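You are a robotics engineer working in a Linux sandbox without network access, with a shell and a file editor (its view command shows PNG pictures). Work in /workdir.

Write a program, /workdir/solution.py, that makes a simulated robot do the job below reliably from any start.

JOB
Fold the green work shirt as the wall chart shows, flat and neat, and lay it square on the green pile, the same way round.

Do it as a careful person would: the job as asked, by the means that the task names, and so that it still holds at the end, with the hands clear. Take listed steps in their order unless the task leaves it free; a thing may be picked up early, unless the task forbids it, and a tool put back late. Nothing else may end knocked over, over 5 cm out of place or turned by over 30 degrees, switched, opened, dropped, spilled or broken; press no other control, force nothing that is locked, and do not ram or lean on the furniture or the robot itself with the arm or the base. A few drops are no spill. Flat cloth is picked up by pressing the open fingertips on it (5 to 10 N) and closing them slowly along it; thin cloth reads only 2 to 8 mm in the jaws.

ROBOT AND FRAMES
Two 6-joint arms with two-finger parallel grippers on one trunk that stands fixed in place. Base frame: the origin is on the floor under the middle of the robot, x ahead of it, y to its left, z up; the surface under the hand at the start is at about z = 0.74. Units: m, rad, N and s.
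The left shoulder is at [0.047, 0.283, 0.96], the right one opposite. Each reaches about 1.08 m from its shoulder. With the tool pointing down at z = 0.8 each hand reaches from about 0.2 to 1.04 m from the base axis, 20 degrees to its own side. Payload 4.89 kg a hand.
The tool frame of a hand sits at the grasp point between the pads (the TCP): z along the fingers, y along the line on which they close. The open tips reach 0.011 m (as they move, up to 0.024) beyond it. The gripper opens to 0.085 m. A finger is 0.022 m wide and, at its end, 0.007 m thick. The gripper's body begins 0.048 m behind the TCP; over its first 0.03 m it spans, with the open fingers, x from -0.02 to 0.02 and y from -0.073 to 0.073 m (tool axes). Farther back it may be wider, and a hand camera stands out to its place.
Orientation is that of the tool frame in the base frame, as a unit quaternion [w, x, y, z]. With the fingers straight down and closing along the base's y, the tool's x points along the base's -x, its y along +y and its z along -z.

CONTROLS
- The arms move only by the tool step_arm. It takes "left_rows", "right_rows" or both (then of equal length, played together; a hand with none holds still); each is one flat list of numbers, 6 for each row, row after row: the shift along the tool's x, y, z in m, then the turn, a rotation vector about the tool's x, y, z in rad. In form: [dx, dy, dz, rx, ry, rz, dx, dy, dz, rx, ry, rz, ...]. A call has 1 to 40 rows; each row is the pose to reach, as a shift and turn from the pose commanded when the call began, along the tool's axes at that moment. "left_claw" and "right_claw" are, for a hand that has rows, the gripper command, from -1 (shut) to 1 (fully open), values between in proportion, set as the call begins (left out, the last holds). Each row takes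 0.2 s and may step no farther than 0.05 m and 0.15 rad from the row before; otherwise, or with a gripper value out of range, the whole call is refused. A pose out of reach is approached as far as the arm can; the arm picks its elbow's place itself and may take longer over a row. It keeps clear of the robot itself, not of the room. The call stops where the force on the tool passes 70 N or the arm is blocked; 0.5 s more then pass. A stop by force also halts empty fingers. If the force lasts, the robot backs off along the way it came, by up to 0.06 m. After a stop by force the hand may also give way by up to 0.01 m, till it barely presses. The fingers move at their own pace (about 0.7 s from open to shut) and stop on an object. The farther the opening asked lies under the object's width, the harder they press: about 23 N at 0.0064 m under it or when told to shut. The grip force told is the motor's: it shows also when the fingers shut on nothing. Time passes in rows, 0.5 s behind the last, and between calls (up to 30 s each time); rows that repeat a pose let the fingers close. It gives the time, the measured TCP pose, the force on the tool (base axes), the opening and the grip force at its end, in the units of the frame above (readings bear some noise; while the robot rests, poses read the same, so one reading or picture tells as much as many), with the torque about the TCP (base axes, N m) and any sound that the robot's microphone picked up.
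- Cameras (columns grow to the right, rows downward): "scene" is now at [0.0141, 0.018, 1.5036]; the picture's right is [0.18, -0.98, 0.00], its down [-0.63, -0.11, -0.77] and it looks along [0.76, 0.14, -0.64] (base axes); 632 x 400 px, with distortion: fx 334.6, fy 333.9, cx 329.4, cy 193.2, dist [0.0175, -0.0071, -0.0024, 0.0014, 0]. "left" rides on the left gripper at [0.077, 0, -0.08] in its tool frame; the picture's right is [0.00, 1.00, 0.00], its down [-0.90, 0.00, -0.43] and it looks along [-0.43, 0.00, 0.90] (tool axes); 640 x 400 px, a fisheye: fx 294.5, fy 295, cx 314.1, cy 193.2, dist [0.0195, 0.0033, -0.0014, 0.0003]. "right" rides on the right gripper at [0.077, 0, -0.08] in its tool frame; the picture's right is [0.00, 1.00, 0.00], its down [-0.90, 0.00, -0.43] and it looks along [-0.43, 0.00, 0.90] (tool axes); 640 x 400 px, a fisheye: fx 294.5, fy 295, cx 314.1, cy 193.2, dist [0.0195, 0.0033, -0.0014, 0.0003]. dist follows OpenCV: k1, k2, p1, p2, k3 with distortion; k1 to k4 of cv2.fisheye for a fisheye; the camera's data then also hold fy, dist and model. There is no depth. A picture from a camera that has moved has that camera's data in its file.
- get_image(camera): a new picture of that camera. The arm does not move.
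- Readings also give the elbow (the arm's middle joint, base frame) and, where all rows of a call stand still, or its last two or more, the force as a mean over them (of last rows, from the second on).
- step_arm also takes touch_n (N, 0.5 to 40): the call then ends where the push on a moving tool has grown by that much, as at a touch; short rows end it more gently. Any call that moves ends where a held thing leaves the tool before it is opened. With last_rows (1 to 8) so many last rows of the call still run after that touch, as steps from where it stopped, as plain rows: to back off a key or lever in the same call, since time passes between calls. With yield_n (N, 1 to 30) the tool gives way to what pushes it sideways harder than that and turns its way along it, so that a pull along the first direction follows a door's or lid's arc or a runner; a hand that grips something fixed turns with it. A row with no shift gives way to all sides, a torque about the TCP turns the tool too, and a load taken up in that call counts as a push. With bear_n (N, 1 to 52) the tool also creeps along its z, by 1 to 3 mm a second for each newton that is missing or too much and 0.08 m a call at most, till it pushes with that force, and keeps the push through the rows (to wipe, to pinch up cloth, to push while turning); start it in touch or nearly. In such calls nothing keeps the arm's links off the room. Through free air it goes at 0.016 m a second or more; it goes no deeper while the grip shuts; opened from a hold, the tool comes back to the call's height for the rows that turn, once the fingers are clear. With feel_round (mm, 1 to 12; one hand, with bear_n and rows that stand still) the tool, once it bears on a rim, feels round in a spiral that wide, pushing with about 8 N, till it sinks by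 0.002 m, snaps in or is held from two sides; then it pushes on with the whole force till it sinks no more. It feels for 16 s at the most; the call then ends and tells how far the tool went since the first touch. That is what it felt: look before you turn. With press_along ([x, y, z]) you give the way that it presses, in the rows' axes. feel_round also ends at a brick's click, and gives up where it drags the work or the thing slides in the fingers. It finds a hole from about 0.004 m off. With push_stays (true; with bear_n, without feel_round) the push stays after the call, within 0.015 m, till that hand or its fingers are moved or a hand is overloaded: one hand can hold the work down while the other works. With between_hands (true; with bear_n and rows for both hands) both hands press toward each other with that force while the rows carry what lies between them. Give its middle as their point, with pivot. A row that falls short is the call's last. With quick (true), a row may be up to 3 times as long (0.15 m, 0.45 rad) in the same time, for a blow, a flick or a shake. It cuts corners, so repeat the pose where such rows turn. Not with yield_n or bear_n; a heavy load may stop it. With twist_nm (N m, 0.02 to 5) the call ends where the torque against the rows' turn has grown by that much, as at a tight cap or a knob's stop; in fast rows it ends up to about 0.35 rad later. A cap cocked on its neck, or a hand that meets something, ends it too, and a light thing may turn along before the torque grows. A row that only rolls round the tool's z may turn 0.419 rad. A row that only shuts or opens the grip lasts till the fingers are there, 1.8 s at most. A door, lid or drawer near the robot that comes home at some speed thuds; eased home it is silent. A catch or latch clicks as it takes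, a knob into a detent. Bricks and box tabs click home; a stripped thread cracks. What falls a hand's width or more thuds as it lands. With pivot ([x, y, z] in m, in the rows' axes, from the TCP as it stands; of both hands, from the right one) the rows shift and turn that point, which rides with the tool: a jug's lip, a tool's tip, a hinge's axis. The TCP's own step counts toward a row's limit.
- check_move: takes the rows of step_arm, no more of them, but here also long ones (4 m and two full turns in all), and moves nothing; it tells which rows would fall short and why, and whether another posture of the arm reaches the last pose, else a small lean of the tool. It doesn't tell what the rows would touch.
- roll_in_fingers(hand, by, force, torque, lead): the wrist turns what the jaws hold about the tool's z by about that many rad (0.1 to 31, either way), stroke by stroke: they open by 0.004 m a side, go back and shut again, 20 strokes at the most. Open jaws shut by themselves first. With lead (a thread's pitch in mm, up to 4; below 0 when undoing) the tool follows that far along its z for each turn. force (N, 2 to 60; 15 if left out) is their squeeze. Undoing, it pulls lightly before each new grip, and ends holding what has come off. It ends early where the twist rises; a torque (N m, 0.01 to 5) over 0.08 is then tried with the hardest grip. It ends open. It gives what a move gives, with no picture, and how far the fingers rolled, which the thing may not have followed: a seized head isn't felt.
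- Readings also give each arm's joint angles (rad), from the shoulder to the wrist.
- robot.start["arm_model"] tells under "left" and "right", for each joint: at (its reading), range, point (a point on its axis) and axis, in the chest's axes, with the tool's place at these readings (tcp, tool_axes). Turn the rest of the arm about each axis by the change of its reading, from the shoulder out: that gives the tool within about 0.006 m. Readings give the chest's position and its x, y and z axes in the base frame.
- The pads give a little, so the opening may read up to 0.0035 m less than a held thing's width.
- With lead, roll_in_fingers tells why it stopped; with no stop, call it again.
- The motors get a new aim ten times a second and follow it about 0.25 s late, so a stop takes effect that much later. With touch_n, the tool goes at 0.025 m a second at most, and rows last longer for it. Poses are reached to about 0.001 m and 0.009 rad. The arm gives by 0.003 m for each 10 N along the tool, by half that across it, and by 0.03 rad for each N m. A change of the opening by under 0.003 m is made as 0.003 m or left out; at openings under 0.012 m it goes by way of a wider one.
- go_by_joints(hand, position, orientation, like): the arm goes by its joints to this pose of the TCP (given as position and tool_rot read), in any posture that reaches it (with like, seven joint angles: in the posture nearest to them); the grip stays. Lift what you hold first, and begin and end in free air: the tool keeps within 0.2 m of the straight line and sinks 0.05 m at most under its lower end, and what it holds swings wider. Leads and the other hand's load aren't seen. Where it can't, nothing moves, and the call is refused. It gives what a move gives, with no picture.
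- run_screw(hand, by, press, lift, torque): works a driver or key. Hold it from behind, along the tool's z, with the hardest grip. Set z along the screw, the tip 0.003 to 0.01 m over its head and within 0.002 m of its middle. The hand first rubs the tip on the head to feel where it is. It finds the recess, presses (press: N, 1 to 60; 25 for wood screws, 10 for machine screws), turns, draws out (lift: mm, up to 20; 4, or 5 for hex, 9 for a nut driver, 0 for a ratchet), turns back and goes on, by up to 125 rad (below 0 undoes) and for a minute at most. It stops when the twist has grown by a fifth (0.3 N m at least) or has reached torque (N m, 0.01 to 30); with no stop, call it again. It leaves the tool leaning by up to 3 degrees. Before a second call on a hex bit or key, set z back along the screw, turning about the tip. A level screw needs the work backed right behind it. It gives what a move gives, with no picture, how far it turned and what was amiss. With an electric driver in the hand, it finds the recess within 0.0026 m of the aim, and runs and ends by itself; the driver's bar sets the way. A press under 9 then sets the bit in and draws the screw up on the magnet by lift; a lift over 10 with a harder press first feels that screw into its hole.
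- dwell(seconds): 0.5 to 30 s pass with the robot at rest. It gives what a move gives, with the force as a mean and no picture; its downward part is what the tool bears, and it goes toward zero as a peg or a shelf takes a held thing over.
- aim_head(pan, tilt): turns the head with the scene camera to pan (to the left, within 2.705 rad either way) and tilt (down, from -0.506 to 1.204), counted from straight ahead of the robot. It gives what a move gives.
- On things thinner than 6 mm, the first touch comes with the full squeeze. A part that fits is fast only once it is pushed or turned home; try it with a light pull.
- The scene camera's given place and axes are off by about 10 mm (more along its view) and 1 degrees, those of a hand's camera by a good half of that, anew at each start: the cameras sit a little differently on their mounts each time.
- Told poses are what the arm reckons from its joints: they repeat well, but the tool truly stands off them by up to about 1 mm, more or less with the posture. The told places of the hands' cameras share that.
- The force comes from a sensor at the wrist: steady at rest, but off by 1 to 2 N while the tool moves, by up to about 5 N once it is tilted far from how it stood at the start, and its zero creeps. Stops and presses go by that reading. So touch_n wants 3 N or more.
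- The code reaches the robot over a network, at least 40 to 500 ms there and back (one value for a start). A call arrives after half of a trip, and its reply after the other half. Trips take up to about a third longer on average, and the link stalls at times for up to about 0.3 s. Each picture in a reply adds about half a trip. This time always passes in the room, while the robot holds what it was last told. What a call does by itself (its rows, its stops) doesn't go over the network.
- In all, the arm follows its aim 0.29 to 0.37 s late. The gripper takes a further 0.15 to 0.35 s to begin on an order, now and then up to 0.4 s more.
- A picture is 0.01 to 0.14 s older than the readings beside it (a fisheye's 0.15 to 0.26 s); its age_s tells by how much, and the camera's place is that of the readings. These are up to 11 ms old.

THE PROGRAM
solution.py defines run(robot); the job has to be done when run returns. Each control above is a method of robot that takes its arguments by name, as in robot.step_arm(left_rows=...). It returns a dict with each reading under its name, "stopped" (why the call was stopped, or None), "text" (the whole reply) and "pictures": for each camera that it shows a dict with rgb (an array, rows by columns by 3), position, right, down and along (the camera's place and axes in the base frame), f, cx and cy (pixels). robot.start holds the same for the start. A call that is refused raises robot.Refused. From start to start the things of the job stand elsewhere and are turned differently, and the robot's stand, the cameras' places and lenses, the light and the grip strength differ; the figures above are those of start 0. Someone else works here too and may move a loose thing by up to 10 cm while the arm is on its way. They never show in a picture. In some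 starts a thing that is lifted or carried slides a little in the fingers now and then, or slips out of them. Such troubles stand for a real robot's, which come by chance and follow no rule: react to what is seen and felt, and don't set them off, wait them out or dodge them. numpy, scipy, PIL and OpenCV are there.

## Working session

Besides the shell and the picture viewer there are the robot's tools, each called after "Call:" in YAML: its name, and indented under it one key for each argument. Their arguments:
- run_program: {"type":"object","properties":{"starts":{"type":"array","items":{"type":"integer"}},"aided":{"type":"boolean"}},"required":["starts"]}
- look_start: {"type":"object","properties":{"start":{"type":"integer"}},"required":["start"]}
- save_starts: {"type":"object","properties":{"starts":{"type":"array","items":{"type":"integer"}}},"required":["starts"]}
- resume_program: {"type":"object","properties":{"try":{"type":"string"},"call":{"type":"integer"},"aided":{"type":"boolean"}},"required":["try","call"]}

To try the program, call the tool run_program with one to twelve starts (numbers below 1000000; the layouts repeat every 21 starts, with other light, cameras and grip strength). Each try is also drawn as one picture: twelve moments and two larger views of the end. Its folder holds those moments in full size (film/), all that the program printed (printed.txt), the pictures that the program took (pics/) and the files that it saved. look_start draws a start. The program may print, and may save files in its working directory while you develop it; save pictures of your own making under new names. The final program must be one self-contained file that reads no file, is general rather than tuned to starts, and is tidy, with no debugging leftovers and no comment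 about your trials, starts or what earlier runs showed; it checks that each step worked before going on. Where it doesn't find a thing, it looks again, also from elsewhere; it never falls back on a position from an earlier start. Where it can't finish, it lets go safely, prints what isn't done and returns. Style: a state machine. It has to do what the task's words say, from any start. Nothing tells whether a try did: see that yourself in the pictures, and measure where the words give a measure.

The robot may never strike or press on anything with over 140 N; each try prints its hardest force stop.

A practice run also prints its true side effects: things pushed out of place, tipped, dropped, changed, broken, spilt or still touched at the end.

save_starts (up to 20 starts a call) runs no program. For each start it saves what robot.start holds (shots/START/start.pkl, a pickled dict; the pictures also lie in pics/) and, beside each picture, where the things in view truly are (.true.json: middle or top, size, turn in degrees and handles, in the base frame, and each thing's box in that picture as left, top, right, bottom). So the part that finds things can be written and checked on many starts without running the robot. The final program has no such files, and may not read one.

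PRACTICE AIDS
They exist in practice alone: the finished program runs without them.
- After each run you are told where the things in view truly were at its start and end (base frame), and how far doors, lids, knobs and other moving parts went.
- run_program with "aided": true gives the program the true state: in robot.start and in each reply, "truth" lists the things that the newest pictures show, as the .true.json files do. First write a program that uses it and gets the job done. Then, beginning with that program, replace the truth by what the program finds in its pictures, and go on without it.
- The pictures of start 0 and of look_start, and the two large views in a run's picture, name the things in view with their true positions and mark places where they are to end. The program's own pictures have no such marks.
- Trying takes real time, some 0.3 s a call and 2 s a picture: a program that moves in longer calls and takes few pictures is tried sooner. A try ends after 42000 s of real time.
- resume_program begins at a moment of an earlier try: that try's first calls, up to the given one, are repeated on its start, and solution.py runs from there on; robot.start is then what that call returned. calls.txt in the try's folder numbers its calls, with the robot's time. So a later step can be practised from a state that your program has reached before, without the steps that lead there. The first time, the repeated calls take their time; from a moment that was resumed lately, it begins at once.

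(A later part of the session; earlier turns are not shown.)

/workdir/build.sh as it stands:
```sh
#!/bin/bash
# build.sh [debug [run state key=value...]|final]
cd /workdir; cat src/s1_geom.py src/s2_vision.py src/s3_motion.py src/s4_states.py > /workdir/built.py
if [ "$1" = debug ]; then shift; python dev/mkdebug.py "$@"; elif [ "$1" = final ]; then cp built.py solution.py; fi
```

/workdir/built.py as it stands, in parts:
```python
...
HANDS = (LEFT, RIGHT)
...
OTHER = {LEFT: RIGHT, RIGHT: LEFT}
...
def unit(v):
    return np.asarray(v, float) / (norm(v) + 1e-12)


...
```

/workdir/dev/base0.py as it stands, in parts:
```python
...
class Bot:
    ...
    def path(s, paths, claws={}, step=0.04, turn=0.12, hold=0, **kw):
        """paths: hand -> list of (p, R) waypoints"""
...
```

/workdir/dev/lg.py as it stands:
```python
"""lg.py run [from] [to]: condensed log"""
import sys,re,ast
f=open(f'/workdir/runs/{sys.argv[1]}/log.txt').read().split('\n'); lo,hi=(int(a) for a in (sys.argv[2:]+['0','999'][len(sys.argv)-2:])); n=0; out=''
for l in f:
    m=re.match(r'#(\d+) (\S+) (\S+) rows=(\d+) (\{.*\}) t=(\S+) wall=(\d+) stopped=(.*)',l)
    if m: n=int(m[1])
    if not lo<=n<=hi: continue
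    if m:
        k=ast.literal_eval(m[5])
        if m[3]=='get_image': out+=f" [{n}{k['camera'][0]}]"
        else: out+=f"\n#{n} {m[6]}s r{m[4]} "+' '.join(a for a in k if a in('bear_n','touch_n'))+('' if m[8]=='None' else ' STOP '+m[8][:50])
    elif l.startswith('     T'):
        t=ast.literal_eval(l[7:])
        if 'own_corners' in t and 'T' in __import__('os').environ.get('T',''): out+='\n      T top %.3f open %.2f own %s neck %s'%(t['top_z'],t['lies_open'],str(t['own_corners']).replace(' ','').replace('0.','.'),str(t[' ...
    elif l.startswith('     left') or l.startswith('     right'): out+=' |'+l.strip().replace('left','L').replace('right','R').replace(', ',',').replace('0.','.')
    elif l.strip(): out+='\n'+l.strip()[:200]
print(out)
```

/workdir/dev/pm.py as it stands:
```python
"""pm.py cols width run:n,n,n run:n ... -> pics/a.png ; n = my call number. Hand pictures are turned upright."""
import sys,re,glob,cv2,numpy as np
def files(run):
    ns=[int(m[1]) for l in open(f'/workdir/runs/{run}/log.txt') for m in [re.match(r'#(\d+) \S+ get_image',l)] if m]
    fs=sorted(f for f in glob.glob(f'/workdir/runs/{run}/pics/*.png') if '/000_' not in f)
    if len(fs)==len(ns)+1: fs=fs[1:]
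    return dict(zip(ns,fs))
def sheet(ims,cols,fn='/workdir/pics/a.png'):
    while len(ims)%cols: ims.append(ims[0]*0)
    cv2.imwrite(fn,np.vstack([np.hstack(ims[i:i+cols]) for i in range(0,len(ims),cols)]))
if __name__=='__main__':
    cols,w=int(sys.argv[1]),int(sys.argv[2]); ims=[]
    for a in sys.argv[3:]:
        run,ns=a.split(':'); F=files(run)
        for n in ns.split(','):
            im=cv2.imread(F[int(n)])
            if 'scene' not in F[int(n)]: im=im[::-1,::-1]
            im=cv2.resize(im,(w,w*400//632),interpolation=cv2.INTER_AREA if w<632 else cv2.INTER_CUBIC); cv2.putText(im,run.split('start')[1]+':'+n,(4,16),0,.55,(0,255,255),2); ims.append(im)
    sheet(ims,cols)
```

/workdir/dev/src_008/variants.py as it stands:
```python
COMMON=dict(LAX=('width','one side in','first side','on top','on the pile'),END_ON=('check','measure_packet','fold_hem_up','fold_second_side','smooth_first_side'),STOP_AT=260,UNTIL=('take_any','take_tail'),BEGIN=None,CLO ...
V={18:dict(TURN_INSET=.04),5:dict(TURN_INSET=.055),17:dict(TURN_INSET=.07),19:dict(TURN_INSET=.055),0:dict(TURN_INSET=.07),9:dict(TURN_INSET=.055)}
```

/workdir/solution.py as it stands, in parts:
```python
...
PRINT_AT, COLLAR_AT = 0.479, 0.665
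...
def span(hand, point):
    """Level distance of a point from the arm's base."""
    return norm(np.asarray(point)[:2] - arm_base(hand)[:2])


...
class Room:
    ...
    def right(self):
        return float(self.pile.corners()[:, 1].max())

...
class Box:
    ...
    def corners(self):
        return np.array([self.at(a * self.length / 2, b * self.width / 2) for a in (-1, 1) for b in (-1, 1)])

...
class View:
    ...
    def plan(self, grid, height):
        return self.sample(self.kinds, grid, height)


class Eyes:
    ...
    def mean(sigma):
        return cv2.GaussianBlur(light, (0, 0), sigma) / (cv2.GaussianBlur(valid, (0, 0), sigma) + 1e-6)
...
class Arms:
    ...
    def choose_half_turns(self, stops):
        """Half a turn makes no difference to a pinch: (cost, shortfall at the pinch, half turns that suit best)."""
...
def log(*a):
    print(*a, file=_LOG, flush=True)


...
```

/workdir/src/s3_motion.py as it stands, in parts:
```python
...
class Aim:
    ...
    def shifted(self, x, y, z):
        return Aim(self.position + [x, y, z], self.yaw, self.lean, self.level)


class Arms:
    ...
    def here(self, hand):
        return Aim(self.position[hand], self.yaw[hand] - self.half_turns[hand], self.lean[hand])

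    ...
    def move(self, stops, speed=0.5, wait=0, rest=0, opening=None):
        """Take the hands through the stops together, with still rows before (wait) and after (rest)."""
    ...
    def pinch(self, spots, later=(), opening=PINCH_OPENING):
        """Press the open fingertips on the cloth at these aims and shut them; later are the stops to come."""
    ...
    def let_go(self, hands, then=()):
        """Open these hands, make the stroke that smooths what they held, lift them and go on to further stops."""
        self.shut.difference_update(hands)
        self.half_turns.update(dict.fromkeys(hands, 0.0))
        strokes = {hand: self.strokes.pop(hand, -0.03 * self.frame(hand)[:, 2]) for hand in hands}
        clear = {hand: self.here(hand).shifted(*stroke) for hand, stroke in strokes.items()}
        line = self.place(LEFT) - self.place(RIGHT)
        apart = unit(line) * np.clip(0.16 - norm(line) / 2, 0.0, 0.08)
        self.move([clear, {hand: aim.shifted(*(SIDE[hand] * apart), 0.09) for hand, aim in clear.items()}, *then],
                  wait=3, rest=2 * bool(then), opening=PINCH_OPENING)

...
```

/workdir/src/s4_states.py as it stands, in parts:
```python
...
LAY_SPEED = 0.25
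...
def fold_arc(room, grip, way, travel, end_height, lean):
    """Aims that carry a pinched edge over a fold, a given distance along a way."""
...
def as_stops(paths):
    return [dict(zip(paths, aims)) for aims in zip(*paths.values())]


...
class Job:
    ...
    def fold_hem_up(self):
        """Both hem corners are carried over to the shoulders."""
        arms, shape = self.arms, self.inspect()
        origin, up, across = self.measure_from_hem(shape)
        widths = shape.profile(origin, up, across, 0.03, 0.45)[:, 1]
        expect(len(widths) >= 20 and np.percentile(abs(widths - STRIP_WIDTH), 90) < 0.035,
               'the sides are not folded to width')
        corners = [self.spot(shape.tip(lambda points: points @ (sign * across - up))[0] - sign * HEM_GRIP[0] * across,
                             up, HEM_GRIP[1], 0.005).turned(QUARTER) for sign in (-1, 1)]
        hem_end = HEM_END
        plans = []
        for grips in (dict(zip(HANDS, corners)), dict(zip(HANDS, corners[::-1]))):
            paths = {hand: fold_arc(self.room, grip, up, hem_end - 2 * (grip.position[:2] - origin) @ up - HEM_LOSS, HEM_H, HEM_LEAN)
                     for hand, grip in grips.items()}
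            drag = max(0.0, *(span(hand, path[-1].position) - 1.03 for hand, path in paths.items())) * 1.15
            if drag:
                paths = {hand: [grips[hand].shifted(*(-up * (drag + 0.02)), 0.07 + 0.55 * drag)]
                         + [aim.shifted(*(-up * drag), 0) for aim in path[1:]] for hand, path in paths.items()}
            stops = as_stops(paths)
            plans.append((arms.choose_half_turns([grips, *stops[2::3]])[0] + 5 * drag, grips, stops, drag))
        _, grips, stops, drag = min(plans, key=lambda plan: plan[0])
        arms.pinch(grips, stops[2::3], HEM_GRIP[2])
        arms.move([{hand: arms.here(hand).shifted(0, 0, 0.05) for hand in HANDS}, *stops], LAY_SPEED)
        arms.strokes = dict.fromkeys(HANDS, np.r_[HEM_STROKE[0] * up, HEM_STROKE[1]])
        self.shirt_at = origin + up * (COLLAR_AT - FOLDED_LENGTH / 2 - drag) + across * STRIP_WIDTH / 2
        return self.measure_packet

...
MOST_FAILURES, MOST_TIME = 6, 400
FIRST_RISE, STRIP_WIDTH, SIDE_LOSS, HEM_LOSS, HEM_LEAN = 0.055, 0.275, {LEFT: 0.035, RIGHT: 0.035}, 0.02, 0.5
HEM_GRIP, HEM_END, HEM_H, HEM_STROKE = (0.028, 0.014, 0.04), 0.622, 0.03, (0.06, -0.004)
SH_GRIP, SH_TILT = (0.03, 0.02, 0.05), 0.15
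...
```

```bash
cd /workdir; cat src/s2_vision.py
```

```text
# ---------------------------------------------------------------- seeing

CELL = 0.0025
UNSEEN, BARE, GREEN, PALE, THING = range(5)
CLOTH_HEIGHT = 0.005


def cells(low, high, cell=CELL):
    """A grid of places on the table; the first index runs along x."""
    ranges = (np.arange(a, b, cell, dtype='f4') for a, b in zip(low, high))
    return np.stack(np.meshgrid(*ranges, indexing='ij'), -1)


def disc(radius):
    return cv2.getStructuringElement(cv2.MORPH_ELLIPSE, (2 * radius + 1, 2 * radius + 1))


def opened(mask, radius):
    return cv2.morphologyEx(mask.astype('u1'), cv2.MORPH_OPEN, disc(radius)) > 0


def closed(mask, radius):
    return cv2.morphologyEx(mask.astype('u1'), cv2.MORPH_CLOSE, disc(radius)) > 0


def grown(mask, radius):
    return cv2.dilate(mask.astype('u1'), disc(radius)) > 0


def blobs(mask, least):
    """The connected parts of a mask that have at least so many cells, the largest first."""
    _, labels, stats, _ = cv2.connectedComponentsWithStats(mask.astype('u1'))
    sizes = stats[1:, cv2.CC_STAT_AREA]
    return [labels == 1 + i for i in np.argsort(-sizes) if sizes[i] >= least]


def border(mask):
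    """The cells along the outer border of a mask's largest part, in order."""
    contours, _ = cv2.findContours(mask.astype('u1'), cv2.RETR_EXTERNAL, cv2.CHAIN_APPROX_NONE)
    return max(contours, key=cv2.contourArea)[:, 0]


def filled(mask):
    return cv2.fillPoly(np.zeros(mask.shape, 'u1'), [border(mask)], 1) > 0


class Box:
    """A rectangle on the table: its middle, the way its length points, its size, and any print on it."""

    def __init__(self, middle, angle, length, width, gear=None):
        self.middle, self.angle, self.length, self.width = np.asarray(middle, float), angle, length, width
        self.gear = gear
        self.along = heading(angle)
        self.across = left_of(self.along)

    def at(self, along, across):
        return self.middle + along * self.along + across * self.across

    def local(self, points):
        return (points - self.middle) @ np.array([self.along, self.across]).T

    def covers(self, points, margin=0.0):
        local = abs(self.local(points))
        return (local[..., 0] < self.length / 2 + margin) & (local[..., 1] < self.width / 2 + margin)

    def corners(self):
        return np.array([self.at(a * self.length / 2, b * self.width / 2) for a in (-1, 1) for b in (-1, 1)])

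    def following(self, gear):
        """This box, moved as its print has moved."""
        angle = self.angle + gear.angle_near(self.gear.spin) - self.gear.spin
        middle = Box(gear.middle, angle, 0.0, 0.0).at(*-self.local(self.gear.middle))
        return Box(middle, angle, self.length, self.width, gear)


class View:
    """A picture whose pixels are sorted into bare wood, green cloth and pale print."""

    def __init__(self, camera, picture, mount, wood=None):
        self.camera, self.picture = camera, picture
        self.remount(mount)
        red, green, blue = cv2.split(np.log(cv2.GaussianBlur(picture['rgb'], (0, 0), 0.8).astype('f4') + 2))
        self.light, tint = green, np.dstack([red - green, green - blue, green])
        if wood is None:
            samples = self.sample(tint, cells((0.5, -0.4), (0.9, 0.2), 0.01), 0.0).reshape(-1, 3)
            wood = np.median(samples[(samples[:, 0] > 0) & (samples[:, 2] > 4)], axis=0)
        self.wood = wood
        redder, yellower, lighter = cv2.split(tint - wood.astype('f4'))
        by_fingers = np.arange(len(green))[:, None] > picture['cy'] + 20
        self.kinds = np.select([(redder < -0.26) & (yellower > -0.25) & (green > 2.5),
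                                (abs(redder - 0.035) < 0.105) & (abs(yellower - 0.03) < 0.25) & (lighter > -0.75),
                                (redder < -0.07) & (yellower > -0.42) & (lighter > -0.35),
                                by_fingers & (lighter < -0.5)],
                               [GREEN, BARE, PALE, UNSEEN], THING).astype('u1')
        self.kinds[(self.kinds == PALE) & grown(opened(self.kinds == BARE, 1), 2)] = THING

    def pose(self, mount):
        """The camera's place and axes, given by how much it is shifted and turned on its mount."""
        axes = np.array([self.picture[name] for name in ('right', 'down', 'along')])
        return self.picture['position'] + mount[:3] @ axes, turn(mount[3:]) @ axes

    def remount(self, mount):
        self.place, self.axes = self.pose(mount)

    def pixels(self, points):
        lens, k = self.picture, np.asarray(self.picture['dist'], 'f4')
        x, y, z = np.moveaxis((points - self.place.astype('f4')) @ self.axes.T.astype('f4'), -1, 0)
        if lens['model'] == 'fisheye':
            r = np.sqrt(x * x + y * y) + 1e-9
            angle = np.arctan2(r, z)
            t, seen = angle * angle, angle < 1.05
            scale = angle * (1 + t * (k[0] + t * (k[1] + t * (k[2] + t * k[3])))) / r
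            u, v = x * scale, y * scale
        else:
            x, y = x / np.maximum(z, 1e-3), y / np.maximum(z, 1e-3)
            t = x * x + y * y
            scale, seen = 1 + t * (k[0] + t * (k[1] + t * k[4])), (z > 0) & (t < 2.2)
            u = x * scale + 2 * k[2] * x * y + k[3] * (t + 2 * x * x)
            v = y * scale + 2 * k[3] * x * y + k[2] * (t + 2 * y * y)
        return (np.where(seen, u * lens['f'] + lens['cx'], -9).astype('f4'),
                np.where(seen, v * lens['fy'] + lens['cy'], -9).astype('f4'))

    def sample(self, image, grid, height):
        """What an image of this view shows at a grid's places, at a height over the table."""
        u, v = self.pixels(np.dstack([grid, np.full(grid.shape[:2], TABLE + height, 'f4')]))
        return cv2.remap(image, u, v, cv2.INTER_NEAREST if image.dtype == np.uint8 else cv2.INTER_LINEAR)

    def lifted(self, points, height, to):
        """Where the lines of sight to points at one height pass another height."""
        over = self.place[2] - TABLE
        return self.place[:2] + (points - self.place[:2]) * ((over - to) / (over - height))

    def plan(self, grid, height):
        return self.sample(self.kinds, grid, height)


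class Eyes:
    """Takes views, with what is known about each camera's mount and colour cast."""

    def __init__(self, robot):
        self.robot = robot
        self.mounts = {camera: np.zeros(6) for camera in robot.start['pictures']}
        self.first = {camera: View(camera, picture, self.mounts[camera])
                      for camera, picture in robot.start['pictures'].items()}

    def view(self, camera):
        picture = self.robot.get_image(camera=camera)['pictures'][camera]
        return View(camera, picture, self.mounts[camera], self.first[camera].wood)


def grain(view, grid):
    """The wood's grain as a view shows it, and where it shows any."""
    steep = np.linalg.norm(grid - view.place[:2], axis=2) < 1.25 * (view.place[2] - TABLE)
    valid = (~grown(~closed(view.plan(grid, 0.0) == BARE, 1), 4) & steep).astype('f4')
    light = view.sample(view.light, grid, 0.0) * valid

    def mean(sigma):
        return cv2.GaussianBlur(light, (0, 0), sigma) / (cv2.GaussianBlur(valid, (0, 0), sigma) + 1e-6)
    return np.clip(mean(1.0) - mean(5.0), -0.03, 0.03) * valid, valid


def grain_matches(first, second, reach, half=24):
    """Patches of grain that two views share: (cell, shift in cells, weight matrix) for each."""
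    (a, a_valid), (b, b_valid) = first, second
    shared = cv2.blur(a_valid * b_valid, (2 * half, 2 * half))
    rim = half + reach
    for i, j in itertools.product(range(rim, a.shape[0] - rim, 28), range(rim, a.shape[1] - rim, 28)):
        if shared[i, j] < 0.85:
            continue
        score = cv2.matchTemplate(b[i - rim:i + rim, j - rim:j + rim], a[i - half:i + half, j - half:j + half],
                                  cv2.TM_CCOEFF_NORMED)
        p, q = np.unravel_index(score.argmax(), score.shape)
        if score[p, q] < 0.45 or min(p, q) < 1 or max(p, q) > 2 * reach - 1:
            continue
        s = score[p - 1:p + 2, q - 1:q + 2].astype(float)
        mixed = (s[0, 2] + s[2, 0] - s[0, 0] - s[2, 2]) / 4
        bend = np.array([[2 * s[1, 1] - s[0, 1] - s[2, 1], mixed], [mixed, 2 * s[1, 1] - s[1, 0] - s[1, 2]]])
        if np.linalg.eigvalsh(bend)[0] > 0.003:
            offset = np.linalg.solve(bend, [(s[2, 1] - s[0, 1]) / 2, (s[1, 2] - s[1, 0]) / 2])
            yield (i, j), vec(p, q) - reach + offset, np.linalg.cholesky(bend / (1.1 - s[1, 1])).T


def calibrate(views, mounts):
    """Find how the hand cameras really sit, so that all views agree about the wood's grain."""
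    grid = cells((0.15, -0.9), (1.25, 0.65))
    spread = np.tile(np.repeat([0.004, 0.007], 3), 2)
    for reach in (9, 4):
        grains = [grain(view, grid) for view in views]
        matches = [(m, n, grid[cell], grid[cell] + shift * CELL, weight)
                   for m, n in itertools.combinations(range(len(views)), 2)
                   for cell, shift, weight in grain_matches(grains[m], grains[n], reach)]
        if len(matches) < 10:
            return False
        m, n, here, there, weights = (np.array(column) for column in zip(*matches))
        rays = [np.array([views[v].axes @ (above(p, 0.0) - views[v].place) for v, p in zip(which, points)])
                for which, points in ((m, here), (n, there))]

        def misfit(guess):
            trial = dict(zip(HANDS, (guess * spread).reshape(2, 6)))
            places, axes = (np.array(column) for column in zip(*(v.pose(trial[v.camera]) for v in views)))
            hits = []
            for which, ray in zip((m, n), rays):
                way = np.einsum('ni,nij->nj', ray, axes[which])
                hits.append(places[which, :2] + way[:, :2] * (TABLE - places[which, 2:]) / way[:, 2:])
            return np.r_[np.einsum('nij,nj->ni', weights, (hits[0] - hits[1]) / CELL).ravel() * 2, guess * 0.5]
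        guess = np.concatenate([mounts[hand] for hand in HANDS]) / spread
        for loss in ('soft_l1', 'cauchy'):
            guess = least_squares(misfit, guess, loss=loss, max_nfev=25).x
        mounts.update(zip(HANDS, (guess * spread).reshape(2, 6)))
        for view in views:
            view.remount(mounts[view.camera])
    return True


def find_room(views, room):
    """Fill in the table's edges from where bare wood is seen."""
    grid = cells((0.05, -1.3), (1.45, 0.9), 0.005)
    bare = blobs(opened(np.any([view.plan(grid, 0.0) == BARE for view in views], axis=0), 1), 4000)
    if not bare:
        return False
    x, y = grid[:, 0, 0], grid[0, :, 1]
    rows, columns = x[bare[0].sum(1) > 50], y[bare[0].sum(0) > 12]
    room.front, room.back, room.wall = float(rows[0]), float(rows[-1]) - 0.01, float(columns[0]) + 0.02
    return True


def find_clutter(views, room):
    """Fill in where the other things on the table begin, left of the pile."""
    grid = cells((room.front + 0.025, room.right() + 0.3), (room.front + 0.66, room.right() + 1.1), 0.005)
    plans = np.array([view.plan(grid, 0.003) for view in views])
    bare = opened((plans == BARE).any(0), 1)
    cloth = grown(opened((plans == GREEN).any(0) & ~bare, 2), 6)
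    things = blobs(opened(((plans >= PALE).sum(0) >= 2) & ~bare & ~cloth, 1), 10)
    points = np.vstack([grid[thing] for thing in things] + [grid[-1, -1]])
    room.left = float(points[:, 1].min())
    room.tall = max(float(points[points[:, 0] > room.front + 0.42, 1].min()) - 0.02, room.left)


class Print:
    """The gear on a shirt's chest: its middle, its height, and its turn (to within a tooth) if it lies whole."""

    TEETH, FIRST_TOOTH, AREA = 12, -0.166, 0.0085

    def __init__(self, middle, height, spin):
        self.middle, self.height, self.spin = middle, height, spin

    def angle_near(self, angle):
        return angle + wrap(self.spin - angle, 2 * np.pi / self.TEETH)


def prints_in(view, grid, height, allowed):
    """Pale patches amid green in one view: (merit, middle, gear phase or None) for each."""
    plan = view.plan(grid, height)
    found = []
    for patch in blobs(closed(opened(plan == PALE, 1), 3), 40)[:8]:
        shape = filled(patch)
        middle, area = grid[shape].mean(0), shape.sum() * CELL ** 2
        amid = (plan[grown(shape, 5) & ~grown(shape, 2)] == GREEN).mean()
        if area < 1.6 * Print.AREA and amid > 0.3 and allowed(middle):
            spokes = grid[grown(shape, 2) & (plan == PALE)] - middle
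            phase = np.exp(1j * Print.TEETH * np.arctan2(spokes[:, 1], spokes[:, 0])).mean()
            whole = amid > 0.9 and area > 0.65 * Print.AREA and abs(phase) > 0.03
            found.append((area * amid ** 2 * (1 + 3 * whole), middle, phase if whole else None))
    return found


def find_print(views, grid, height, allowed=lambda middle: True):
    """The best print on a grid, located by all the views that show it; None if there is none."""
    seen = [(max(found, key=lambda f: f[0]), view) for view in views
            for found in [prints_in(view, grid, height, allowed)] if found]
    if not seen:
        return None
    (top, anchor, phase), _ = max(seen, key=lambda s: s[0][0])
    seen = [(f, view) for f, view in seen if f[0] > 0.3 * top and norm(f[1] - anchor) < 0.1]
    weights = np.array([f[0] / top for f, _ in seen])[:, None]

    def sightings(at):
        return np.array([view.lifted(f[1], height, at) for f, view in seen])

    def middle(at):
        return (weights * sightings(at)).sum(0) / weights.sum()
    doubt = 0.012 if phase is None else 0.002
    at = min(np.arange(0.004, 0.15, 0.002),
             key=lambda h: (weights * (sightings(h) - middle(h)) ** 2).sum() / doubt ** 2 + ((h - height) / 0.02) ** 2)
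    phases = [f[2] for f, _ in seen if f[2] is not None]
    spin = None if phase is None else np.angle(sum(phases)) / Print.TEETH - Print.FIRST_TOOTH
    return Print(middle(at), float(at), spin)


def footprint(views, grid, height):
    """Where a flat green thing of this height stands: no view sees wood at its foot or at its top."""
    plans = np.array([view.plan(grid, at) for view in views for at in (0.004, height - 0.004)])
    return opened((plans == GREEN).any(0) & ~(plans == BARE).any(0), 2)


def find_pile(views, grid):
    """The pile's top shirt as a box whose length points to the collar, with its print; None if unseen."""
    gear = find_print(views, grid, 0.04)
    if gear is None or gear.spin is None:
        return None
    grid = cells(gear.middle - 0.3, gear.middle + 0.3)
    stands = footprint(views, grid, gear.height) | (np.linalg.norm(grid - gear.middle, axis=2) < 0.09)

    def fit(box):
        return stands[box.covers(grid, -0.015)].mean() - stands[box.covers(grid, 0.05) & ~box.covers(grid, 0.02)].mean()
    pile = max((Box(gear.middle + 0.027 * heading(angle), angle, FOLDED_LENGTH, FOLDED_WIDTH, gear)
                for angle in map(gear.angle_near, (-0.52, 0.0, 0.52))), key=fit)
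    return pile if fit(pile) > 0.6 else None


class Shape:
    """The shirt's outline on the table, merged from several views, without what the pile covers or hides."""

    def __init__(self, views, room):
        pile, grid = room.pile, cells((room.front - 0.04, room.wall), (room.back, room.left + 0.25))
        plans = np.array([view.plan(grid, CLOTH_HEIGHT) for view in views])
        bare, on_pile = (plans == BARE).any(0), pile.covers(grid, 0.025)
        for plan, view in zip(plans, views):
            plan[on_pile | pile.covers(view.lifted(grid, CLOTH_HEIGHT, pile.gear.height), 0.015)] = UNSEEN
        green = opened((plans == GREEN).any(0) & ~bare, 1)
        pale = (plans == PALE).any(0) & ~bare & grown(green, 12) & (grid[..., 1] < room.left - 0.01)
        parts = blobs(opened(closed(green | pale, 2) & ~bare, 1), 1500)
        if not parts:
            raise Unlike('the shirt is not in sight')
        mask = filled(max(parts, key=lambda part: (part & green).sum()))
        columns, rows = border(mask).T
        self.views, self.grid, self.mask, self.points = views, grid, mask, grid[mask].astype(float)
        self.outline = grid[rows, columns].astype(float)
        self.free = grown(bare, 4)[rows, columns] | (abs(self.outline[:, 0] - room.front) < 0.02)
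        self.middle, self.area = self.points.mean(0), len(self.points) * CELL ** 2

    def covers(self, point):
        i, j = np.round((point - self.grid[0, 0]) / CELL).astype(int)
        return 0 <= i < self.mask.shape[0] and 0 <= j < self.mask.shape[1] and bool(self.mask[i, j])

    def find_print(self, height):
        grid = cells(self.points.min(0) - 0.08, self.points.max(0) + 0.08)
        return find_print(self.views, grid, height,
                          lambda middle: np.linalg.norm(self.points - middle, axis=1).min() < 0.02)

    def tip(self, score, reach=0.05):
        """The free outline point where a score is highest, and the way into the cloth from there."""
        values = np.where(self.free, score(self.outline), -np.inf)
        if not np.isfinite(values.max()):
            raise Unlike('no free edge of the shirt is in sight')
        best = self.outline[values.argmax()]
        point = self.outline[(values > values.max() - 0.003) & (np.linalg.norm(self.outline - best, axis=1) < 0.03)].mean(0)
        return point, unit(self.points[np.linalg.norm(self.points - point, axis=1) < reach].mean(0) - point)

    def profile(self, origin, along, outward, low, high):
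        """How far the cloth reaches outward from a line, centimetre by centimetre along it."""
        t, r = (self.outline - origin) @ along, (self.outline - origin) @ outward
        rows = []
        for at in np.arange(low, high, 0.01):
            near = np.flatnonzero(abs(t - at) < 0.005)
            if len(near) and self.free[near[r[near].argmax()]]:
                rows.append((at, r[near].max() + CELL / 2))
        return np.array(rows).reshape(-1, 2)

    def edge(self, origin, along, outward, low, high):
        """The straight line that fits such a profile: (its point abreast of the origin, its direction)."""
        t, r = self.profile(origin, along, outward, low, high).T
        if len(t) < 6:
            raise Unlike('an edge of the shirt is not in sight')
        i, j = np.triu_indices(len(t), len(t) // 3)
        slope = np.median((r[j] - r[i]) / (t[j] - t[i]))
        return origin + outward * np.median(r - slope * t), unit(along + slope * outward)
```

```bash
cd /workdir; cat dev/mkdebug.py; cat src/variants.py; python - <<'E'
import re
p='src/s3_motion.py'; s=open(p).read()
s=s.replace("""        clear = {hand: self.here(hand).shifted(*stroke) for hand, stroke in strokes.items()}
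""","""        clear = {hand: self.here(hand).shifted(*stroke[:3]) for hand, stroke in strokes.items()}
        for hand, stroke in strokes.items():
            if len(stroke) > 3:
                clear[hand].lean = clear[hand].lean * stroke[3]
""")
open(p,'w').write(s)
p='src/s4_states.py'; s=open(p).read()
s=s.replace("""            paths = {hand: fold_arc(self.room, grip, up, hem_end - 2 * (grip.position[:2] - origin) @ up - HEM_LOSS, HEM_H, HEM_LEAN)
                     for hand, grip in grips.items()}
""","""            taut = {hand: grip.shifted(*(unit(grip.position[:2] - grips[OTHER[hand]].position[:2]) * HEM_SPREAD / 2), 0)
                    for hand, grip in grips.items()}
            paths = {hand: [grip.shifted(0, 0, 0.02), grip.shifted(*(0.01 * up), 0.05)]
                     + fold_arc(self.room, grip, up, hem_end - 2 * (grip.position[:2] - origin) @ up - HEM_LOSS, HEM_H, HEM_LEAN)
                     for hand, grip in taut.items()}
""")
s=s.replace("""                paths = {hand: [grips[hand].shifted(*(-up * (drag + 0.02)), 0.07 + 0.55 * drag)]
                         + [aim.shifted(*(-up * drag), 0) for aim in path[1:]] for hand, path in paths.items()}
""","""                paths = {hand: [path[0], taut[hand].shifted(*(-up * (drag + 0.02)), 0.07 + 0.55 * drag)]
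                         + [aim.shifted(*(-up * drag), 0) for aim in path[3:]] for hand, path in paths.items()}
""")
s=s.replace("""[grips, *stops[2::3]])[0] + 5 * drag""","""[grips, *stops[-4::3]])[0] + 5 * drag""")
s=s.replace("""        arms.pinch(grips, stops[2::3], HEM_GRIP[2])
        arms.move([{hand: arms.here(hand).shifted(0, 0, 0.05) for hand in HANDS}, *stops], LAY_SPEED)
        arms.strokes = dict.fromkeys(HANDS, np.r_[HEM_STROKE[0] * up, HEM_STROKE[1]])
""","""        arms.pinch(grips, stops[-4::3], HEM_GRIP[2])
        arms.move(stops, LAY_SPEED, rest=HEM_REST)
        arms.strokes = dict.fromkeys(HANDS, np.r_[HEM_STROKE[0] * up, HEM_STROKE[1:]])
""")
s=s.replace("HEM_GRIP, HEM_END, HEM_H, HEM_STROKE = (0.028, 0.014, 0.04), 0.622, 0.03, (0.06, -0.004)",
"HEM_GRIP, HEM_END, HEM_H, HEM_STROKE, HEM_SPREAD, HEM_REST = (0.028, 0.012, 0.04), 0.605, 0.032, (0.06, -0.012, 0.0), 0.024, 2")
s=s.replace("0.02, 0.5\nHEM_GRIP","0.02, 0.75\nHEM_GRIP")
open(p,'w').write(s)
E
tail -12 src/s4_states.py
```

```text
"""mkdebug.py [run state[:k] key=value ...]: debug build; with a run, one that resumes at the k-th entry of a state."""
import pickle,sys,ast,os
G={}; exec(open('/workdir/src/variants.py').read(),G)
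V={round(pickle.load(open(f'/workdir/shots/{n%21}/start.pkl','rb'))['left_position'][0],4):v for n,v in G['V'].items()}
assert len(V)==len(G['V'])
res=None; C=G['COMMON']
if len(sys.argv)>2:
    name,_,k=sys.argv[2].partition(':')
    res=[r for r in (eval(l) for l in open(f'/workdir/runs/{sys.argv[1]}/states.txt')) if r[1]==name][int(k or 0)]
    print('resume',sys.argv[1],'call',res[0])
    for a in sys.argv[3:]:
        k,v=a.split('=',1)
        try: C[k]=eval(v,{})
        except Exception: C[k]=v
STATES='survey take_heap take_any take_packet take_tail pinch_tail lay_diagonal take_collar hand_over take_hem lay_half_folded take_second_corner hang_by_hem swap_hands take_shoulder lay_face_down smooth_first_side fold_second_side fold_hem_up measure_packet make_room fetch_pile turn_over check return_pile clear_up'.split()+G.get('MORE',[])
d=open('/workdir/src/s9_debug.py').read().replace('exec(_VARIANTS)',f"VARIANTS = {V!r}\nCOMMON = {C!r}\nRESUME = {res!r}\nSTATES = {STATES!r}")
d=d.replace('exec(_EXTRA)',open('/workdir/src/extra.py').read())
open('/workdir/solution.py','w').write(open('/workdir/built.py').read()+d); print('starts',list(G['V']))
COMMON=dict(LAX=('width','one side in','first side','on top','on the pile','shoulders do'),END_ON=('check','measure_packet','fold_hem_up','fold_second_side','smooth_first_side'),STOP_AT=260,UNTIL=('take_any','take_tail'),BEGIN=None,CLOSE=(),FORCE=None,SEE=('turn_over','fold_hem_up'))
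V={18:dict(TURN_INSET=.04),5:dict(TURN_INSET=.055),17:dict(TURN_INSET=.07),19:dict(TURN_INSET=.055),0:dict(TURN_INSET=.07),9:dict(TURN_INSET=.055)}

TAB = (0.015, 0.008, -0.1, 0.036)
MOST_FAILURES, MOST_TIME = 6, 400
FIRST_RISE, STRIP_WIDTH, SIDE_LOSS, HEM_LOSS, HEM_LEAN = 0.055, 0.275, {LEFT: 0.035, RIGHT: 0.035}, 0.02, 0.75
HEM_GRIP, HEM_END, HEM_H, HEM_STROKE, HEM_SPREAD, HEM_REST = (0.028, 0.012, 0.04), 0.605, 0.032, (0.06, -0.012, 0.0), 0.024, 2
SH_GRIP, SH_TILT = (0.03, 0.02, 0.05), 0.15
TURN_SLACK, TURN_END, TURN_LENGTH, TURN_DRAG, TURN_LEAN, TURN_H, TURN_STROKE = 0.0, 0.10, 0.285, 0.005, 0.4, 0.026, (0.08, -0.003)


def run(robot):
    job = Job(robot)
    job.run(job.survey)
```

```bash
cd /workdir/dev; python - <<'E'
import re,ast
for run in ('008_start9','008_start19','008_start0','008_start18'):
    print(run); on=False; last=None
    for l in open(f'/workdir/runs/{run}/log.txt'):
        if l.startswith('====='):
            on = l.split()[1] in ('fold_hem_up',) or (on and l.split()[1]=='measure_packet')
        if not on: continue
        if l.startswith('     pinch') or l.startswith('     left') or l.startswith('     right'): print('   ',l.strip()[:110])
        if l.startswith('     T') and 'own_corners' in l:
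            T=ast.literal_eval(l[7:]); k=(T['neck'],[c[:2] for c in T['corners']])
            if k[0]!=last: print('  T',k)
            last=k[0]
E
```

```text
008_start9
008_start19
    left [0.5368, 0.118, 1.1805] F [-0.2, -0.8, 0.0] w 0.0449
    right [0.5373, -0.2201, 1.1798] F [0.2, 1.1, -0.1] w 0.0444
  T ([0.539, -0.373, 0.742], [[0.392, 0.276], [0.406, -0.367], [0.687, -0.351], [0.687, 0.286]])
    pinch {'left': ([0.41, 0.266, 0.745], -0.78), 'right': ([0.669, 0.27, 0.745], -2.35)}
    left [0.41, 0.2659, 0.7659] F [0.0, -0.2, 0.9] w 0.0449
    right [0.6663, 0.2684, 0.7675] F [0.4, 1.1, 2.5] w 0.0444
    left [0.4099, 0.266, 0.7652] F [-1.0, -0.3, 3.2] w 0.0449
    right [0.6663, 0.2688, 0.767] F [-0.6, 0.0, 5.3] w 0.0449
    left [0.4105, 0.2657, 0.7672] F [0.9, -0.2, 6.5] w 0.0033
    right [0.6661, 0.2689, 0.7691] F [-0.8, 2.2, 7.0] w 0.0048
    left [0.416, -0.2959, 0.7947] F [0.7, 0.2, 0.6] w 0.0033
    right [0.6761, -0.3025, 0.7914] F [-0.1, 1.7, -0.4] w 0.0044
  T ([0.539, -0.374, 0.742], [[0.403, -0.051], [0.397, -0.361], [0.687, -0.35], [0.688, -0.045]])
    left [0.5422, -0.0827, 1.1804] F [-0.3, -0.4, 0.4] w 0.0455
    right [0.6137, -0.4819, 1.1786] F [0.7, 1.1, -1.1] w 0.0444
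008_start0
    left [0.538, 0.2076, 1.1801] F [-0.4, 0.3, -0.4] w 0.0448
    right [0.5379, -0.1311, 1.1788] F [0.0, 0.6, -0.3] w 0.0456
  T ([0.537, -0.271, 0.764], [[0.4, 0.371], [0.406, -0.266], [0.682, -0.27], [0.677, 0.379]])
    pinch {'left': ([0.421, 0.358, 0.745], -0.79), 'right': ([0.662, 0.36, 0.745], -2.36)}
    left [0.4208, 0.3591, 0.7665] F [-0.6, 0.7, 1.3] w 0.0448
    right [0.6557, 0.3549, 0.7676] F [-0.8, 1.2, 4.7] w 0.0456
    left [0.4215, 0.3586, 0.7656] F [-0.9, 0.6, 3.9] w 0.0448
    right [0.6561, 0.3553, 0.7673] F [-1.7, -0.1, 6.3] w 0.046
    left [0.4215, 0.3586, 0.7679] F [0.6, 0.0, 6.2] w 0.0064
    right [0.6563, 0.3547, 0.7693] F [-1.0, -1.4, 7.0] w 0.004
  T ([0.537, -0.271, 0.763], [[0.402, 0.374], [0.429, -0.282], [0.683, -0.269], [0.679, 0.375]])
    left [0.4198, -0.2022, 0.7934] F [-1.4, -0.1, -1.1] w 0.0028
    right [0.6619, -0.2045, 0.7925] F [-0.7, 0.6, 1.0] w 0.004
    left [0.5429, 0.0112, 1.1801] F [0.0, 0.1, -0.1] w 0.0448
    right [0.6102, -0.3908, 1.1782] F [0.5, 0.3, -0.6] w 0.0452
008_start18
    left [0.5301, 0.2096, 1.1804] F [0.2, 0.8, 0.3] w 0.0455
    right [0.5306, -0.1283, 1.1803] F [0.4, 0.7, 0.7] w 0.0449
  T ([0.544, -0.274, 0.781], [[0.402, 0.372], [0.41, -0.271], [0.686, -0.249], [0.681, 0.379]])
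    pinch {'left': ([0.421, 0.363, 0.745], -0.8), 'right': ([0.665, 0.364, 0.745], -2.37)}
    left [0.4214, 0.3627, 0.7663] F [0.1, 0.4, 0.8] w 0.0455
    right [0.6588, 0.3571, 0.7673] F [1.2, 1.0, 5.5] w 0.0451
    left [0.4218, 0.3627, 0.7652] F [-0.4, 0.9, 2.4] w 0.0455
    right [0.659, 0.3572, 0.7672] F [0.0, 0.5, 6.0] w 0.0451
    left [0.4225, 0.3628, 0.767] F [1.6, 0.3, 5.4] w 0.0053
    right [0.6578, 0.3571, 0.7694] F [0.2, 1.0, 6.6] w 0.0044
  T ([0.544, -0.271, 0.781], [[0.399, 0.378], [0.41, -0.265], [0.685, -0.248], [0.677, 0.38]])
    left [0.4141, -0.1963, 0.8327] F [0.7, 0.4, -0.1] w 0.0048
    right [0.6594, -0.2117, 0.8273] F [2.5, 0.9, -0.6] w 0.0044
  T ([0.544, -0.27, 0.781], [[0.394, 0.046], [0.404, -0.258], [0.685, -0.249], [0.679, 0.047]])
    left [0.5333, 0.0137, 1.1809] F [-0.1, 0.3, -0.2] w 0.0449
    right [0.5668, -0.3445, 1.1782] F [0.4, 1.0, -0.1] w 0.0455
  T ([0.543, -0.27, 0.781], [[0.394, 0.047], [0.412, -0.266], [0.685, -0.248], [0.679, 0.048]])
```

```bash
cd /workdir; python - <<'E'
p='src/s4_states.py'; s=open(p).read()
a=s.index("        hem_end = HEM_END\n"); b=s.index("        arms.pinch(grips, stops[-4::3], HEM_GRIP[2])")
s=s[:a]+'''        travel = HEM_END - 2 * np.mean([(grip.position[:2] - origin) @ up for grip in corners]) - HEM_LOSS
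        crowded = np.clip(self.room.right() + 0.05 - (origin + COLLAR_AT * up)[1], 0.0, 0.13)
        plans = []
        for grips in (dict(zip(HANDS, corners)), dict(zip(HANDS, corners[::-1]))):
            drag = max(crowded, *(1.15 * (span(hand, grip.position[:2] + travel * up) - 1.03) for hand, grip in grips.items()))
            rise, paths = 0.08 + 0.4 * drag, {}
            for hand, grip in grips.items():
                taut = grip.shifted(*(unit(grip.position[:2] - grips[OTHER[hand]].position[:2]) * HEM_SPREAD / 2), 0)
                drawn = taut.shifted(*(-drag * up), 0)
                paths[hand] = [taut.shifted(0, 0, 0.015), drawn.shifted(*(0.86 * rise ** 1.5 * up), rise),
                               *fold_arc(self.room, drawn, up, travel, HEM_H, HEM_LEAN)[1:]]
            stops = as_stops(paths)
            plans.append((arms.choose_half_turns([grips, *stops[-4::3]])[0] + 5 * drag, grips, stops, drag))
        _, grips, stops, drag = min(plans, key=lambda plan: plan[0])
'''+s[b:]
s=s.replace("SH_GRIP, SH_TILT = (0.03, 0.02, 0.05), 0.15","SH_GRIP, SH_TILT = (0.03, 0.025, 0.062), 0.13").replace("(0.028, 0.012, 0.04), 0.605,","(0.028, 0.012, 0.04), 0.612,")
open(p,'w').write(s)
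E
cd sim; cat four.sh; cd ..; ./build.sh debug 008_start17 fold_hem_up "CLOSE=('measure_packet','check')"; python -c "import ast;ast.parse(open('solution.py').read())"; cd sim; time python go.py 17 debug=1 2>&1 | tail -15
```

```text
#!/bin/bash
# four.sh "a,b" "c,d" args...
a=$1; b=$2; shift; shift
(python go.py $a "$@" > /tmp/o1 2>&1 & python go.py $b "$@" > /tmp/o2 2>&1; wait); cat /tmp/o1 /tmp/o2 | grep -v '^ *[0-9.]* [a-z_]* $\|^room\|0.52[0-9] {\|^Not done' | cut -c1-220
resume 008_start17 call 59
starts [18, 5, 17, 19, 0, 9]
  File "/workdir/solution.py", line 1584, in run
    job, room, robot = _thaw(job), _thaw(room), Logged(robot)
                       ~~~~~^^^^^
  File "/workdir/solution.py", line 1473, in _thaw
    x = globals()[o[1]].__new__(globals()[o[1]])
TypeError: function.__new__(X): X is not a type object (function)
room [-0.19   1.01  -1.33   1.616  1.616] pile None None
Traceback (most recent call last):
  File "/workdir/sim/go.py", line 116, in <module>
    for n in eval('['+sys.argv[1]+']'): trial(n,**kw)
                                        ~~~~~^^^^^^^^
  File "/workdir/sim/go.py", line 107, in trial
    s.idle(1); print(n,log[-1],s.score() if not until else folds(s),'wall %.0f'%(time.time()-t),s.warn,flush=True); s.snap('end',at=centre(),zoom=2 if not until else zoom); s.snap('end','iso',at=centre(),zoom=2 if not until else zoom)
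                       ~~~^^^^
IndexError: list index out of range
real	0m1.117s
user	0m0.982s
sys	0m0.150s
```

Call:
resume_program:
  try: "008_start17"
  call: 59
  aided: true

```text
start 17: the program ran to its end; ended at 159 s after 41 calls; force stops 0; side effects: none; picture: runs/011_start17/film.png
truly, at the start (base frame, m): green work shirt middle [0.573, 0.043, 0.781], its own corners (two of the hem, then the upper outer ends) [[0.431, 0.058, 0.742], [0.57, 0.061, 0.741], [0.505, -0.05, 0.743], [0.489, 0.106, 0.741]], the middle of its top edge [0.712, 0.063, 0.749], 13% lying open; red clamp middle [0.45, 0.405, 0.749], turned -90.0 degrees; nylon wheel middle [0.51, 0.475, 0.75], turned -90.0 degrees; brass bushing middle [0.33, 0.405, 0.75], turned -90.0 degrees; black pulley middle [0.385, 0.475, 0.749], turned -90.0 degrees; folded green shirt middle [0.484, -0.481, 0.769], turned -82.0 degrees
truly, at the end (base frame, m): green work shirt middle [0.439, -0.416, 0.784], its own corners (two of the hem, then the upper outer ends) [[0.419, -0.128, 0.742], [0.561, -0.217, 0.745], [0.442, -0.586, 0.794], [0.423, -0.345, 0.786]], the middle of its top edge [0.616, -0.47, 0.781], 38% lying open; folded green shirt middle [0.484, -0.481, 0.769], turned -82.0 degrees; folded green shirt middle [0.499, -0.467, 0.749], turned -85.0 degrees
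truly, parts that move: blue box inner wall turns from 90 (shut) to 0 (open) degrees: -0 at the start, -0 to -0 on the way, -0 at the end; blue box wall top turns from 90 (shut) to 0 (open) degrees: -0 at the start, -0 to -0 on the way, -0 at the end; blue box front wall turns from 90 (shut) to 0 (open) degrees: -0 at the start, -0 to -0 on the way, -0 at the end; blue box left front ear turns from 90 (shut) to 0 (open) degrees: -0 at the start, -0 to -0 on the way, -0 at the end; blue box right front ear turns from 90 (shut) to 0 (open) degrees: -0 at the start, -0 to -0 on the way, -0 at the end; blue box left side turns from 90 (shut) to 0 (open) degrees: 0 at the start, 0 to 0 on the way, 0 at the end; blue box right side turns from 90 (shut) to 0 (open) degrees: 0 at the start, 0 to 0 on the way, 0 at the end
The shirt lies folded on the pile.
```

```bash
cd /workdir/dev; python lg.py 011_start17; cat > tr.py <<'E'
"""tr.py run [from to]: truth, briefly, when it changes"""
import sys,re,ast,numpy as np
lo,hi=(int(sys.argv[2]),int(sys.argv[3])) if len(sys.argv)>3 else (0,999); last=None; n=0
f=lambda v:'('+','.join(('%.3f'%x).replace('0.','.') for x in v)+')'
for l in open(f'/workdir/runs/{sys.argv[1]}/log.txt'):
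    m=re.match(r'#(\d+)',l)
    if m: n=int(m[1])
    if l.startswith('     T') and 'own_corners' in l and lo<=n<=hi:
        T=ast.literal_eval(l[7:]); k=np.r_[np.ravel(T['corners']),np.ravel(T['own_corners']),T['neck']]
        if last is None or abs(k-last).max()>.004:
            print(f'#{n}','cor',''.join(f(c[:2]) for c in T['corners']),'own',''.join(f(c) for c in T['own_corners']),'neck',f(T['neck']),'top',T['top_z']); last=k
E
python tr.py 011_start17 0 90; python pm.py 3 632 011_start17:70,71,77,78,85,86 && echo ok
```

```text
#59 106.5s r0 
===== fold_hem_up 106.4
#60 110.4s r11  |L [.4916,.1526,1.1799] F [.0,.1,-.1] w .0456 |R [.4923,-.1849,1.1796] F [-.8,.0,-.3] w .0448 [61l] [62r] [63s]
pinch {'left': ([0.385, 0.318, 0.745], -0.02), 'right': ([0.614, 0.31, 0.745], -0.02)}
#64 113.7s r9  |L [.3842,.3179,.7672] F [.5,.8,3.3] w .0404 |R [.6112,.3108,.7675] F [-.3,.9,4.3] w .0396
#65 115.5s r1 bear_n |L [.3842,.3176,.7687] F [-.2,-1.8,7.5] w .004 |R [.6113,.3103,.7693] F [-.4,-1.0,7.4] w .0032 [66l] [67r]
#68 120.3s r19  |L [.3709,-.1957,.788] F [.2,-.8,.7] w .0036 |R [.6219,-.2103,.7848] F [.3,-1.2,1.8] w .0028 [69s] [70l] [71r]
===== measure_packet 120.3
#72 124.9s r14  |L [.4936,.0267,1.1832] F [-.8,-.4,-.3] w .0456 |R [.4881,-.4103,1.1827] F [-.1,.0,-.3] w .0448 [73l] [74r] [75s]
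#76 127.3s r6  |L [.4941,.0487,1.0036] F [.1,-.4,.0] w .0456 |R [.4942,-.232,1.0031] F [-.1,-.9,.6] w .0448 [77l] [78r]
#79 129.1s r4  |L [.4936,.0264,1.1828] F [.7,-.3,-.9] w .0456 |R [.4879,-.4101,1.182] F [-.3,-.2,-.4] w .0448
===== turn_over 129.1
pinch {'left': ([0.365, -0.241, 0.747], -0.02), 'right': ([0.608, -0.254, 0.747], -0.02)}
#80 131.9s r9  |L [.3716,-.2442,.7663] F [-.2,-.5,.1] w .0624 |R [.6156,-.257,.7659] F [-.4,-1.6,-.2] w .062
#81 132.9s r1 bear_n |L [.3711,-.244,.7651] F [.7,-.1,2.0] w .0628 |R [.6156,-.2567,.7655] F [-1.3,-1.5,4.0] w .062
#82 138.6s r1 bear_n |L [.3722,-.244,.7703] F [.0,.1,7.1] w .0072 |R [.6158,-.2566,.7678] F [.0,.1,6.7] w .0068 [83l] [84r]
#85 144.1s r22  |L [.2813,-.3748,1.1051] F [1.3,-1.5,-.4] w .0048 |R [.3185,-.6246,1.1075] F [-.6,.7,-.7] w .0048 [86s] [87l] [88r]
#89 148.4s r11  |L [.5687,-.3417,.8225] F [.3,-.4,-.1] w .0048 |R [.6084,-.5806,.8211] F [-2.2,-.1,-.5] w .0048 [90s] [91l] [92r]
===== check 148.4
#93 153.7s r13  |L [.4346,-.1818,1.1831] F [.1,-.4,-.4] w .0448 |R [.4852,-.4814,1.1833] F [-.5,-.7,-.7] w .0448 [94l] [95r] [96s]
#97 156.5s r8  |L [.4283,-.2391,1.0026] F [.6,-.2,-.1] w .0448 |R [.4825,-.6108,1.0005] F [-1.2,1.1,.3] w .0448 [98l] [99r]
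#100 158.8s r6  |L [.4344,-.1811,1.183] F [.0,-.7,-.6] w .0448 |R [.4854,-.4815,1.1829] F [-.7,-.7,-.7] w .0448
UNLIKE the shirt does not lie square on the pile
===== return_pile 158.8
#59 cor (.365,.331)(.373,-.331)(.637,-.329)(.645,.320) own (.424,.338,.749)(.584,.319,.761)(.484,-.218,.769)(.557,-.195,.745) neck (.496,-.332,.756) top 0.789
#60 cor (.365,.331)(.373,-.331)(.637,-.329)(.646,.320) own (.424,.338,.749)(.560,.316,.761)(.475,-.212,.771)(.548,-.197,.745) neck (.496,-.332,.756) top 0.789
#64 cor (.352,.322)(.373,-.331)(.637,-.329)(.648,.319) own (.423,.338,.750)(.560,.316,.760)(.475,-.212,.771)(.548,-.197,.745) neck (.496,-.332,.756) top 0.789
#65 cor (.360,.332)(.372,-.321)(.637,-.322)(.638,.321) own (.409,.338,.766)(.567,.328,.759)(.477,-.202,.771)(.549,-.188,.745) neck (.495,-.329,.748) top 0.785
#68 cor (.352,.078)(.363,-.262)(.628,-.268)(.632,.073) own (.405,-.185,.783)(.577,-.214,.775)(.468,-.149,.764)(.542,-.132,.745) neck (.484,-.276,.742) top 0.793
#72 cor (.352,-.257)(.628,-.270)(.633,.073)(.352,.079) own (.400,-.217,.760)(.575,-.218,.750)(.466,-.149,.765)(.543,-.133,.745) neck (.483,-.276,.742) top 0.784
#82 cor (.346,-.238)(.623,-.256)(.635,.053)(.353,.063) own (.391,-.241,.757)(.573,-.236,.750)(.465,-.166,.765)(.541,-.151,.745) neck (.480,-.269,.752) top 0.781
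#85 cor (.273,-.603)(.321,-.649)(.615,-.261)(.356,-.104) own (.420,-.127,.742)(.562,-.216,.745)(.375,-.546,.930)(.298,-.349,.905) neck (.284,-.501,1.099) top 1.11
#87 cor (.273,-.603)(.321,-.649)(.615,-.261)(.356,-.104) own (.420,-.127,.742)(.562,-.216,.745)(.375,-.545,.931)(.290,-.345,.907) neck (.284,-.501,1.099) top 1.11
#88 cor (.273,-.603)(.321,-.649)(.615,-.261)(.356,-.104) own (.420,-.127,.742)(.562,-.216,.745)(.375,-.545,.931)(.284,-.344,.908) neck (.284,-.501,1.099) top 1.11
#89 cor (.355,-.106)(.412,-.594)(.606,-.607)(.615,-.262) own (.419,-.128,.742)(.561,-.217,.745)(.445,-.585,.794)(.423,-.345,.786) neck (.581,-.463,.820) top 0.833Traceback (most recent call last):
  File "/workdir/dev/pm.py", line 16, in <module>
    im=cv2.imread(F[int(n)])
                  ~^^^^^^^^
KeyError: 85
```

```bash
cd /workdir/dev; python pm.py 3 632 011_start17:70,71,77,78,83,84 && echo ok
```

```text
ok
```

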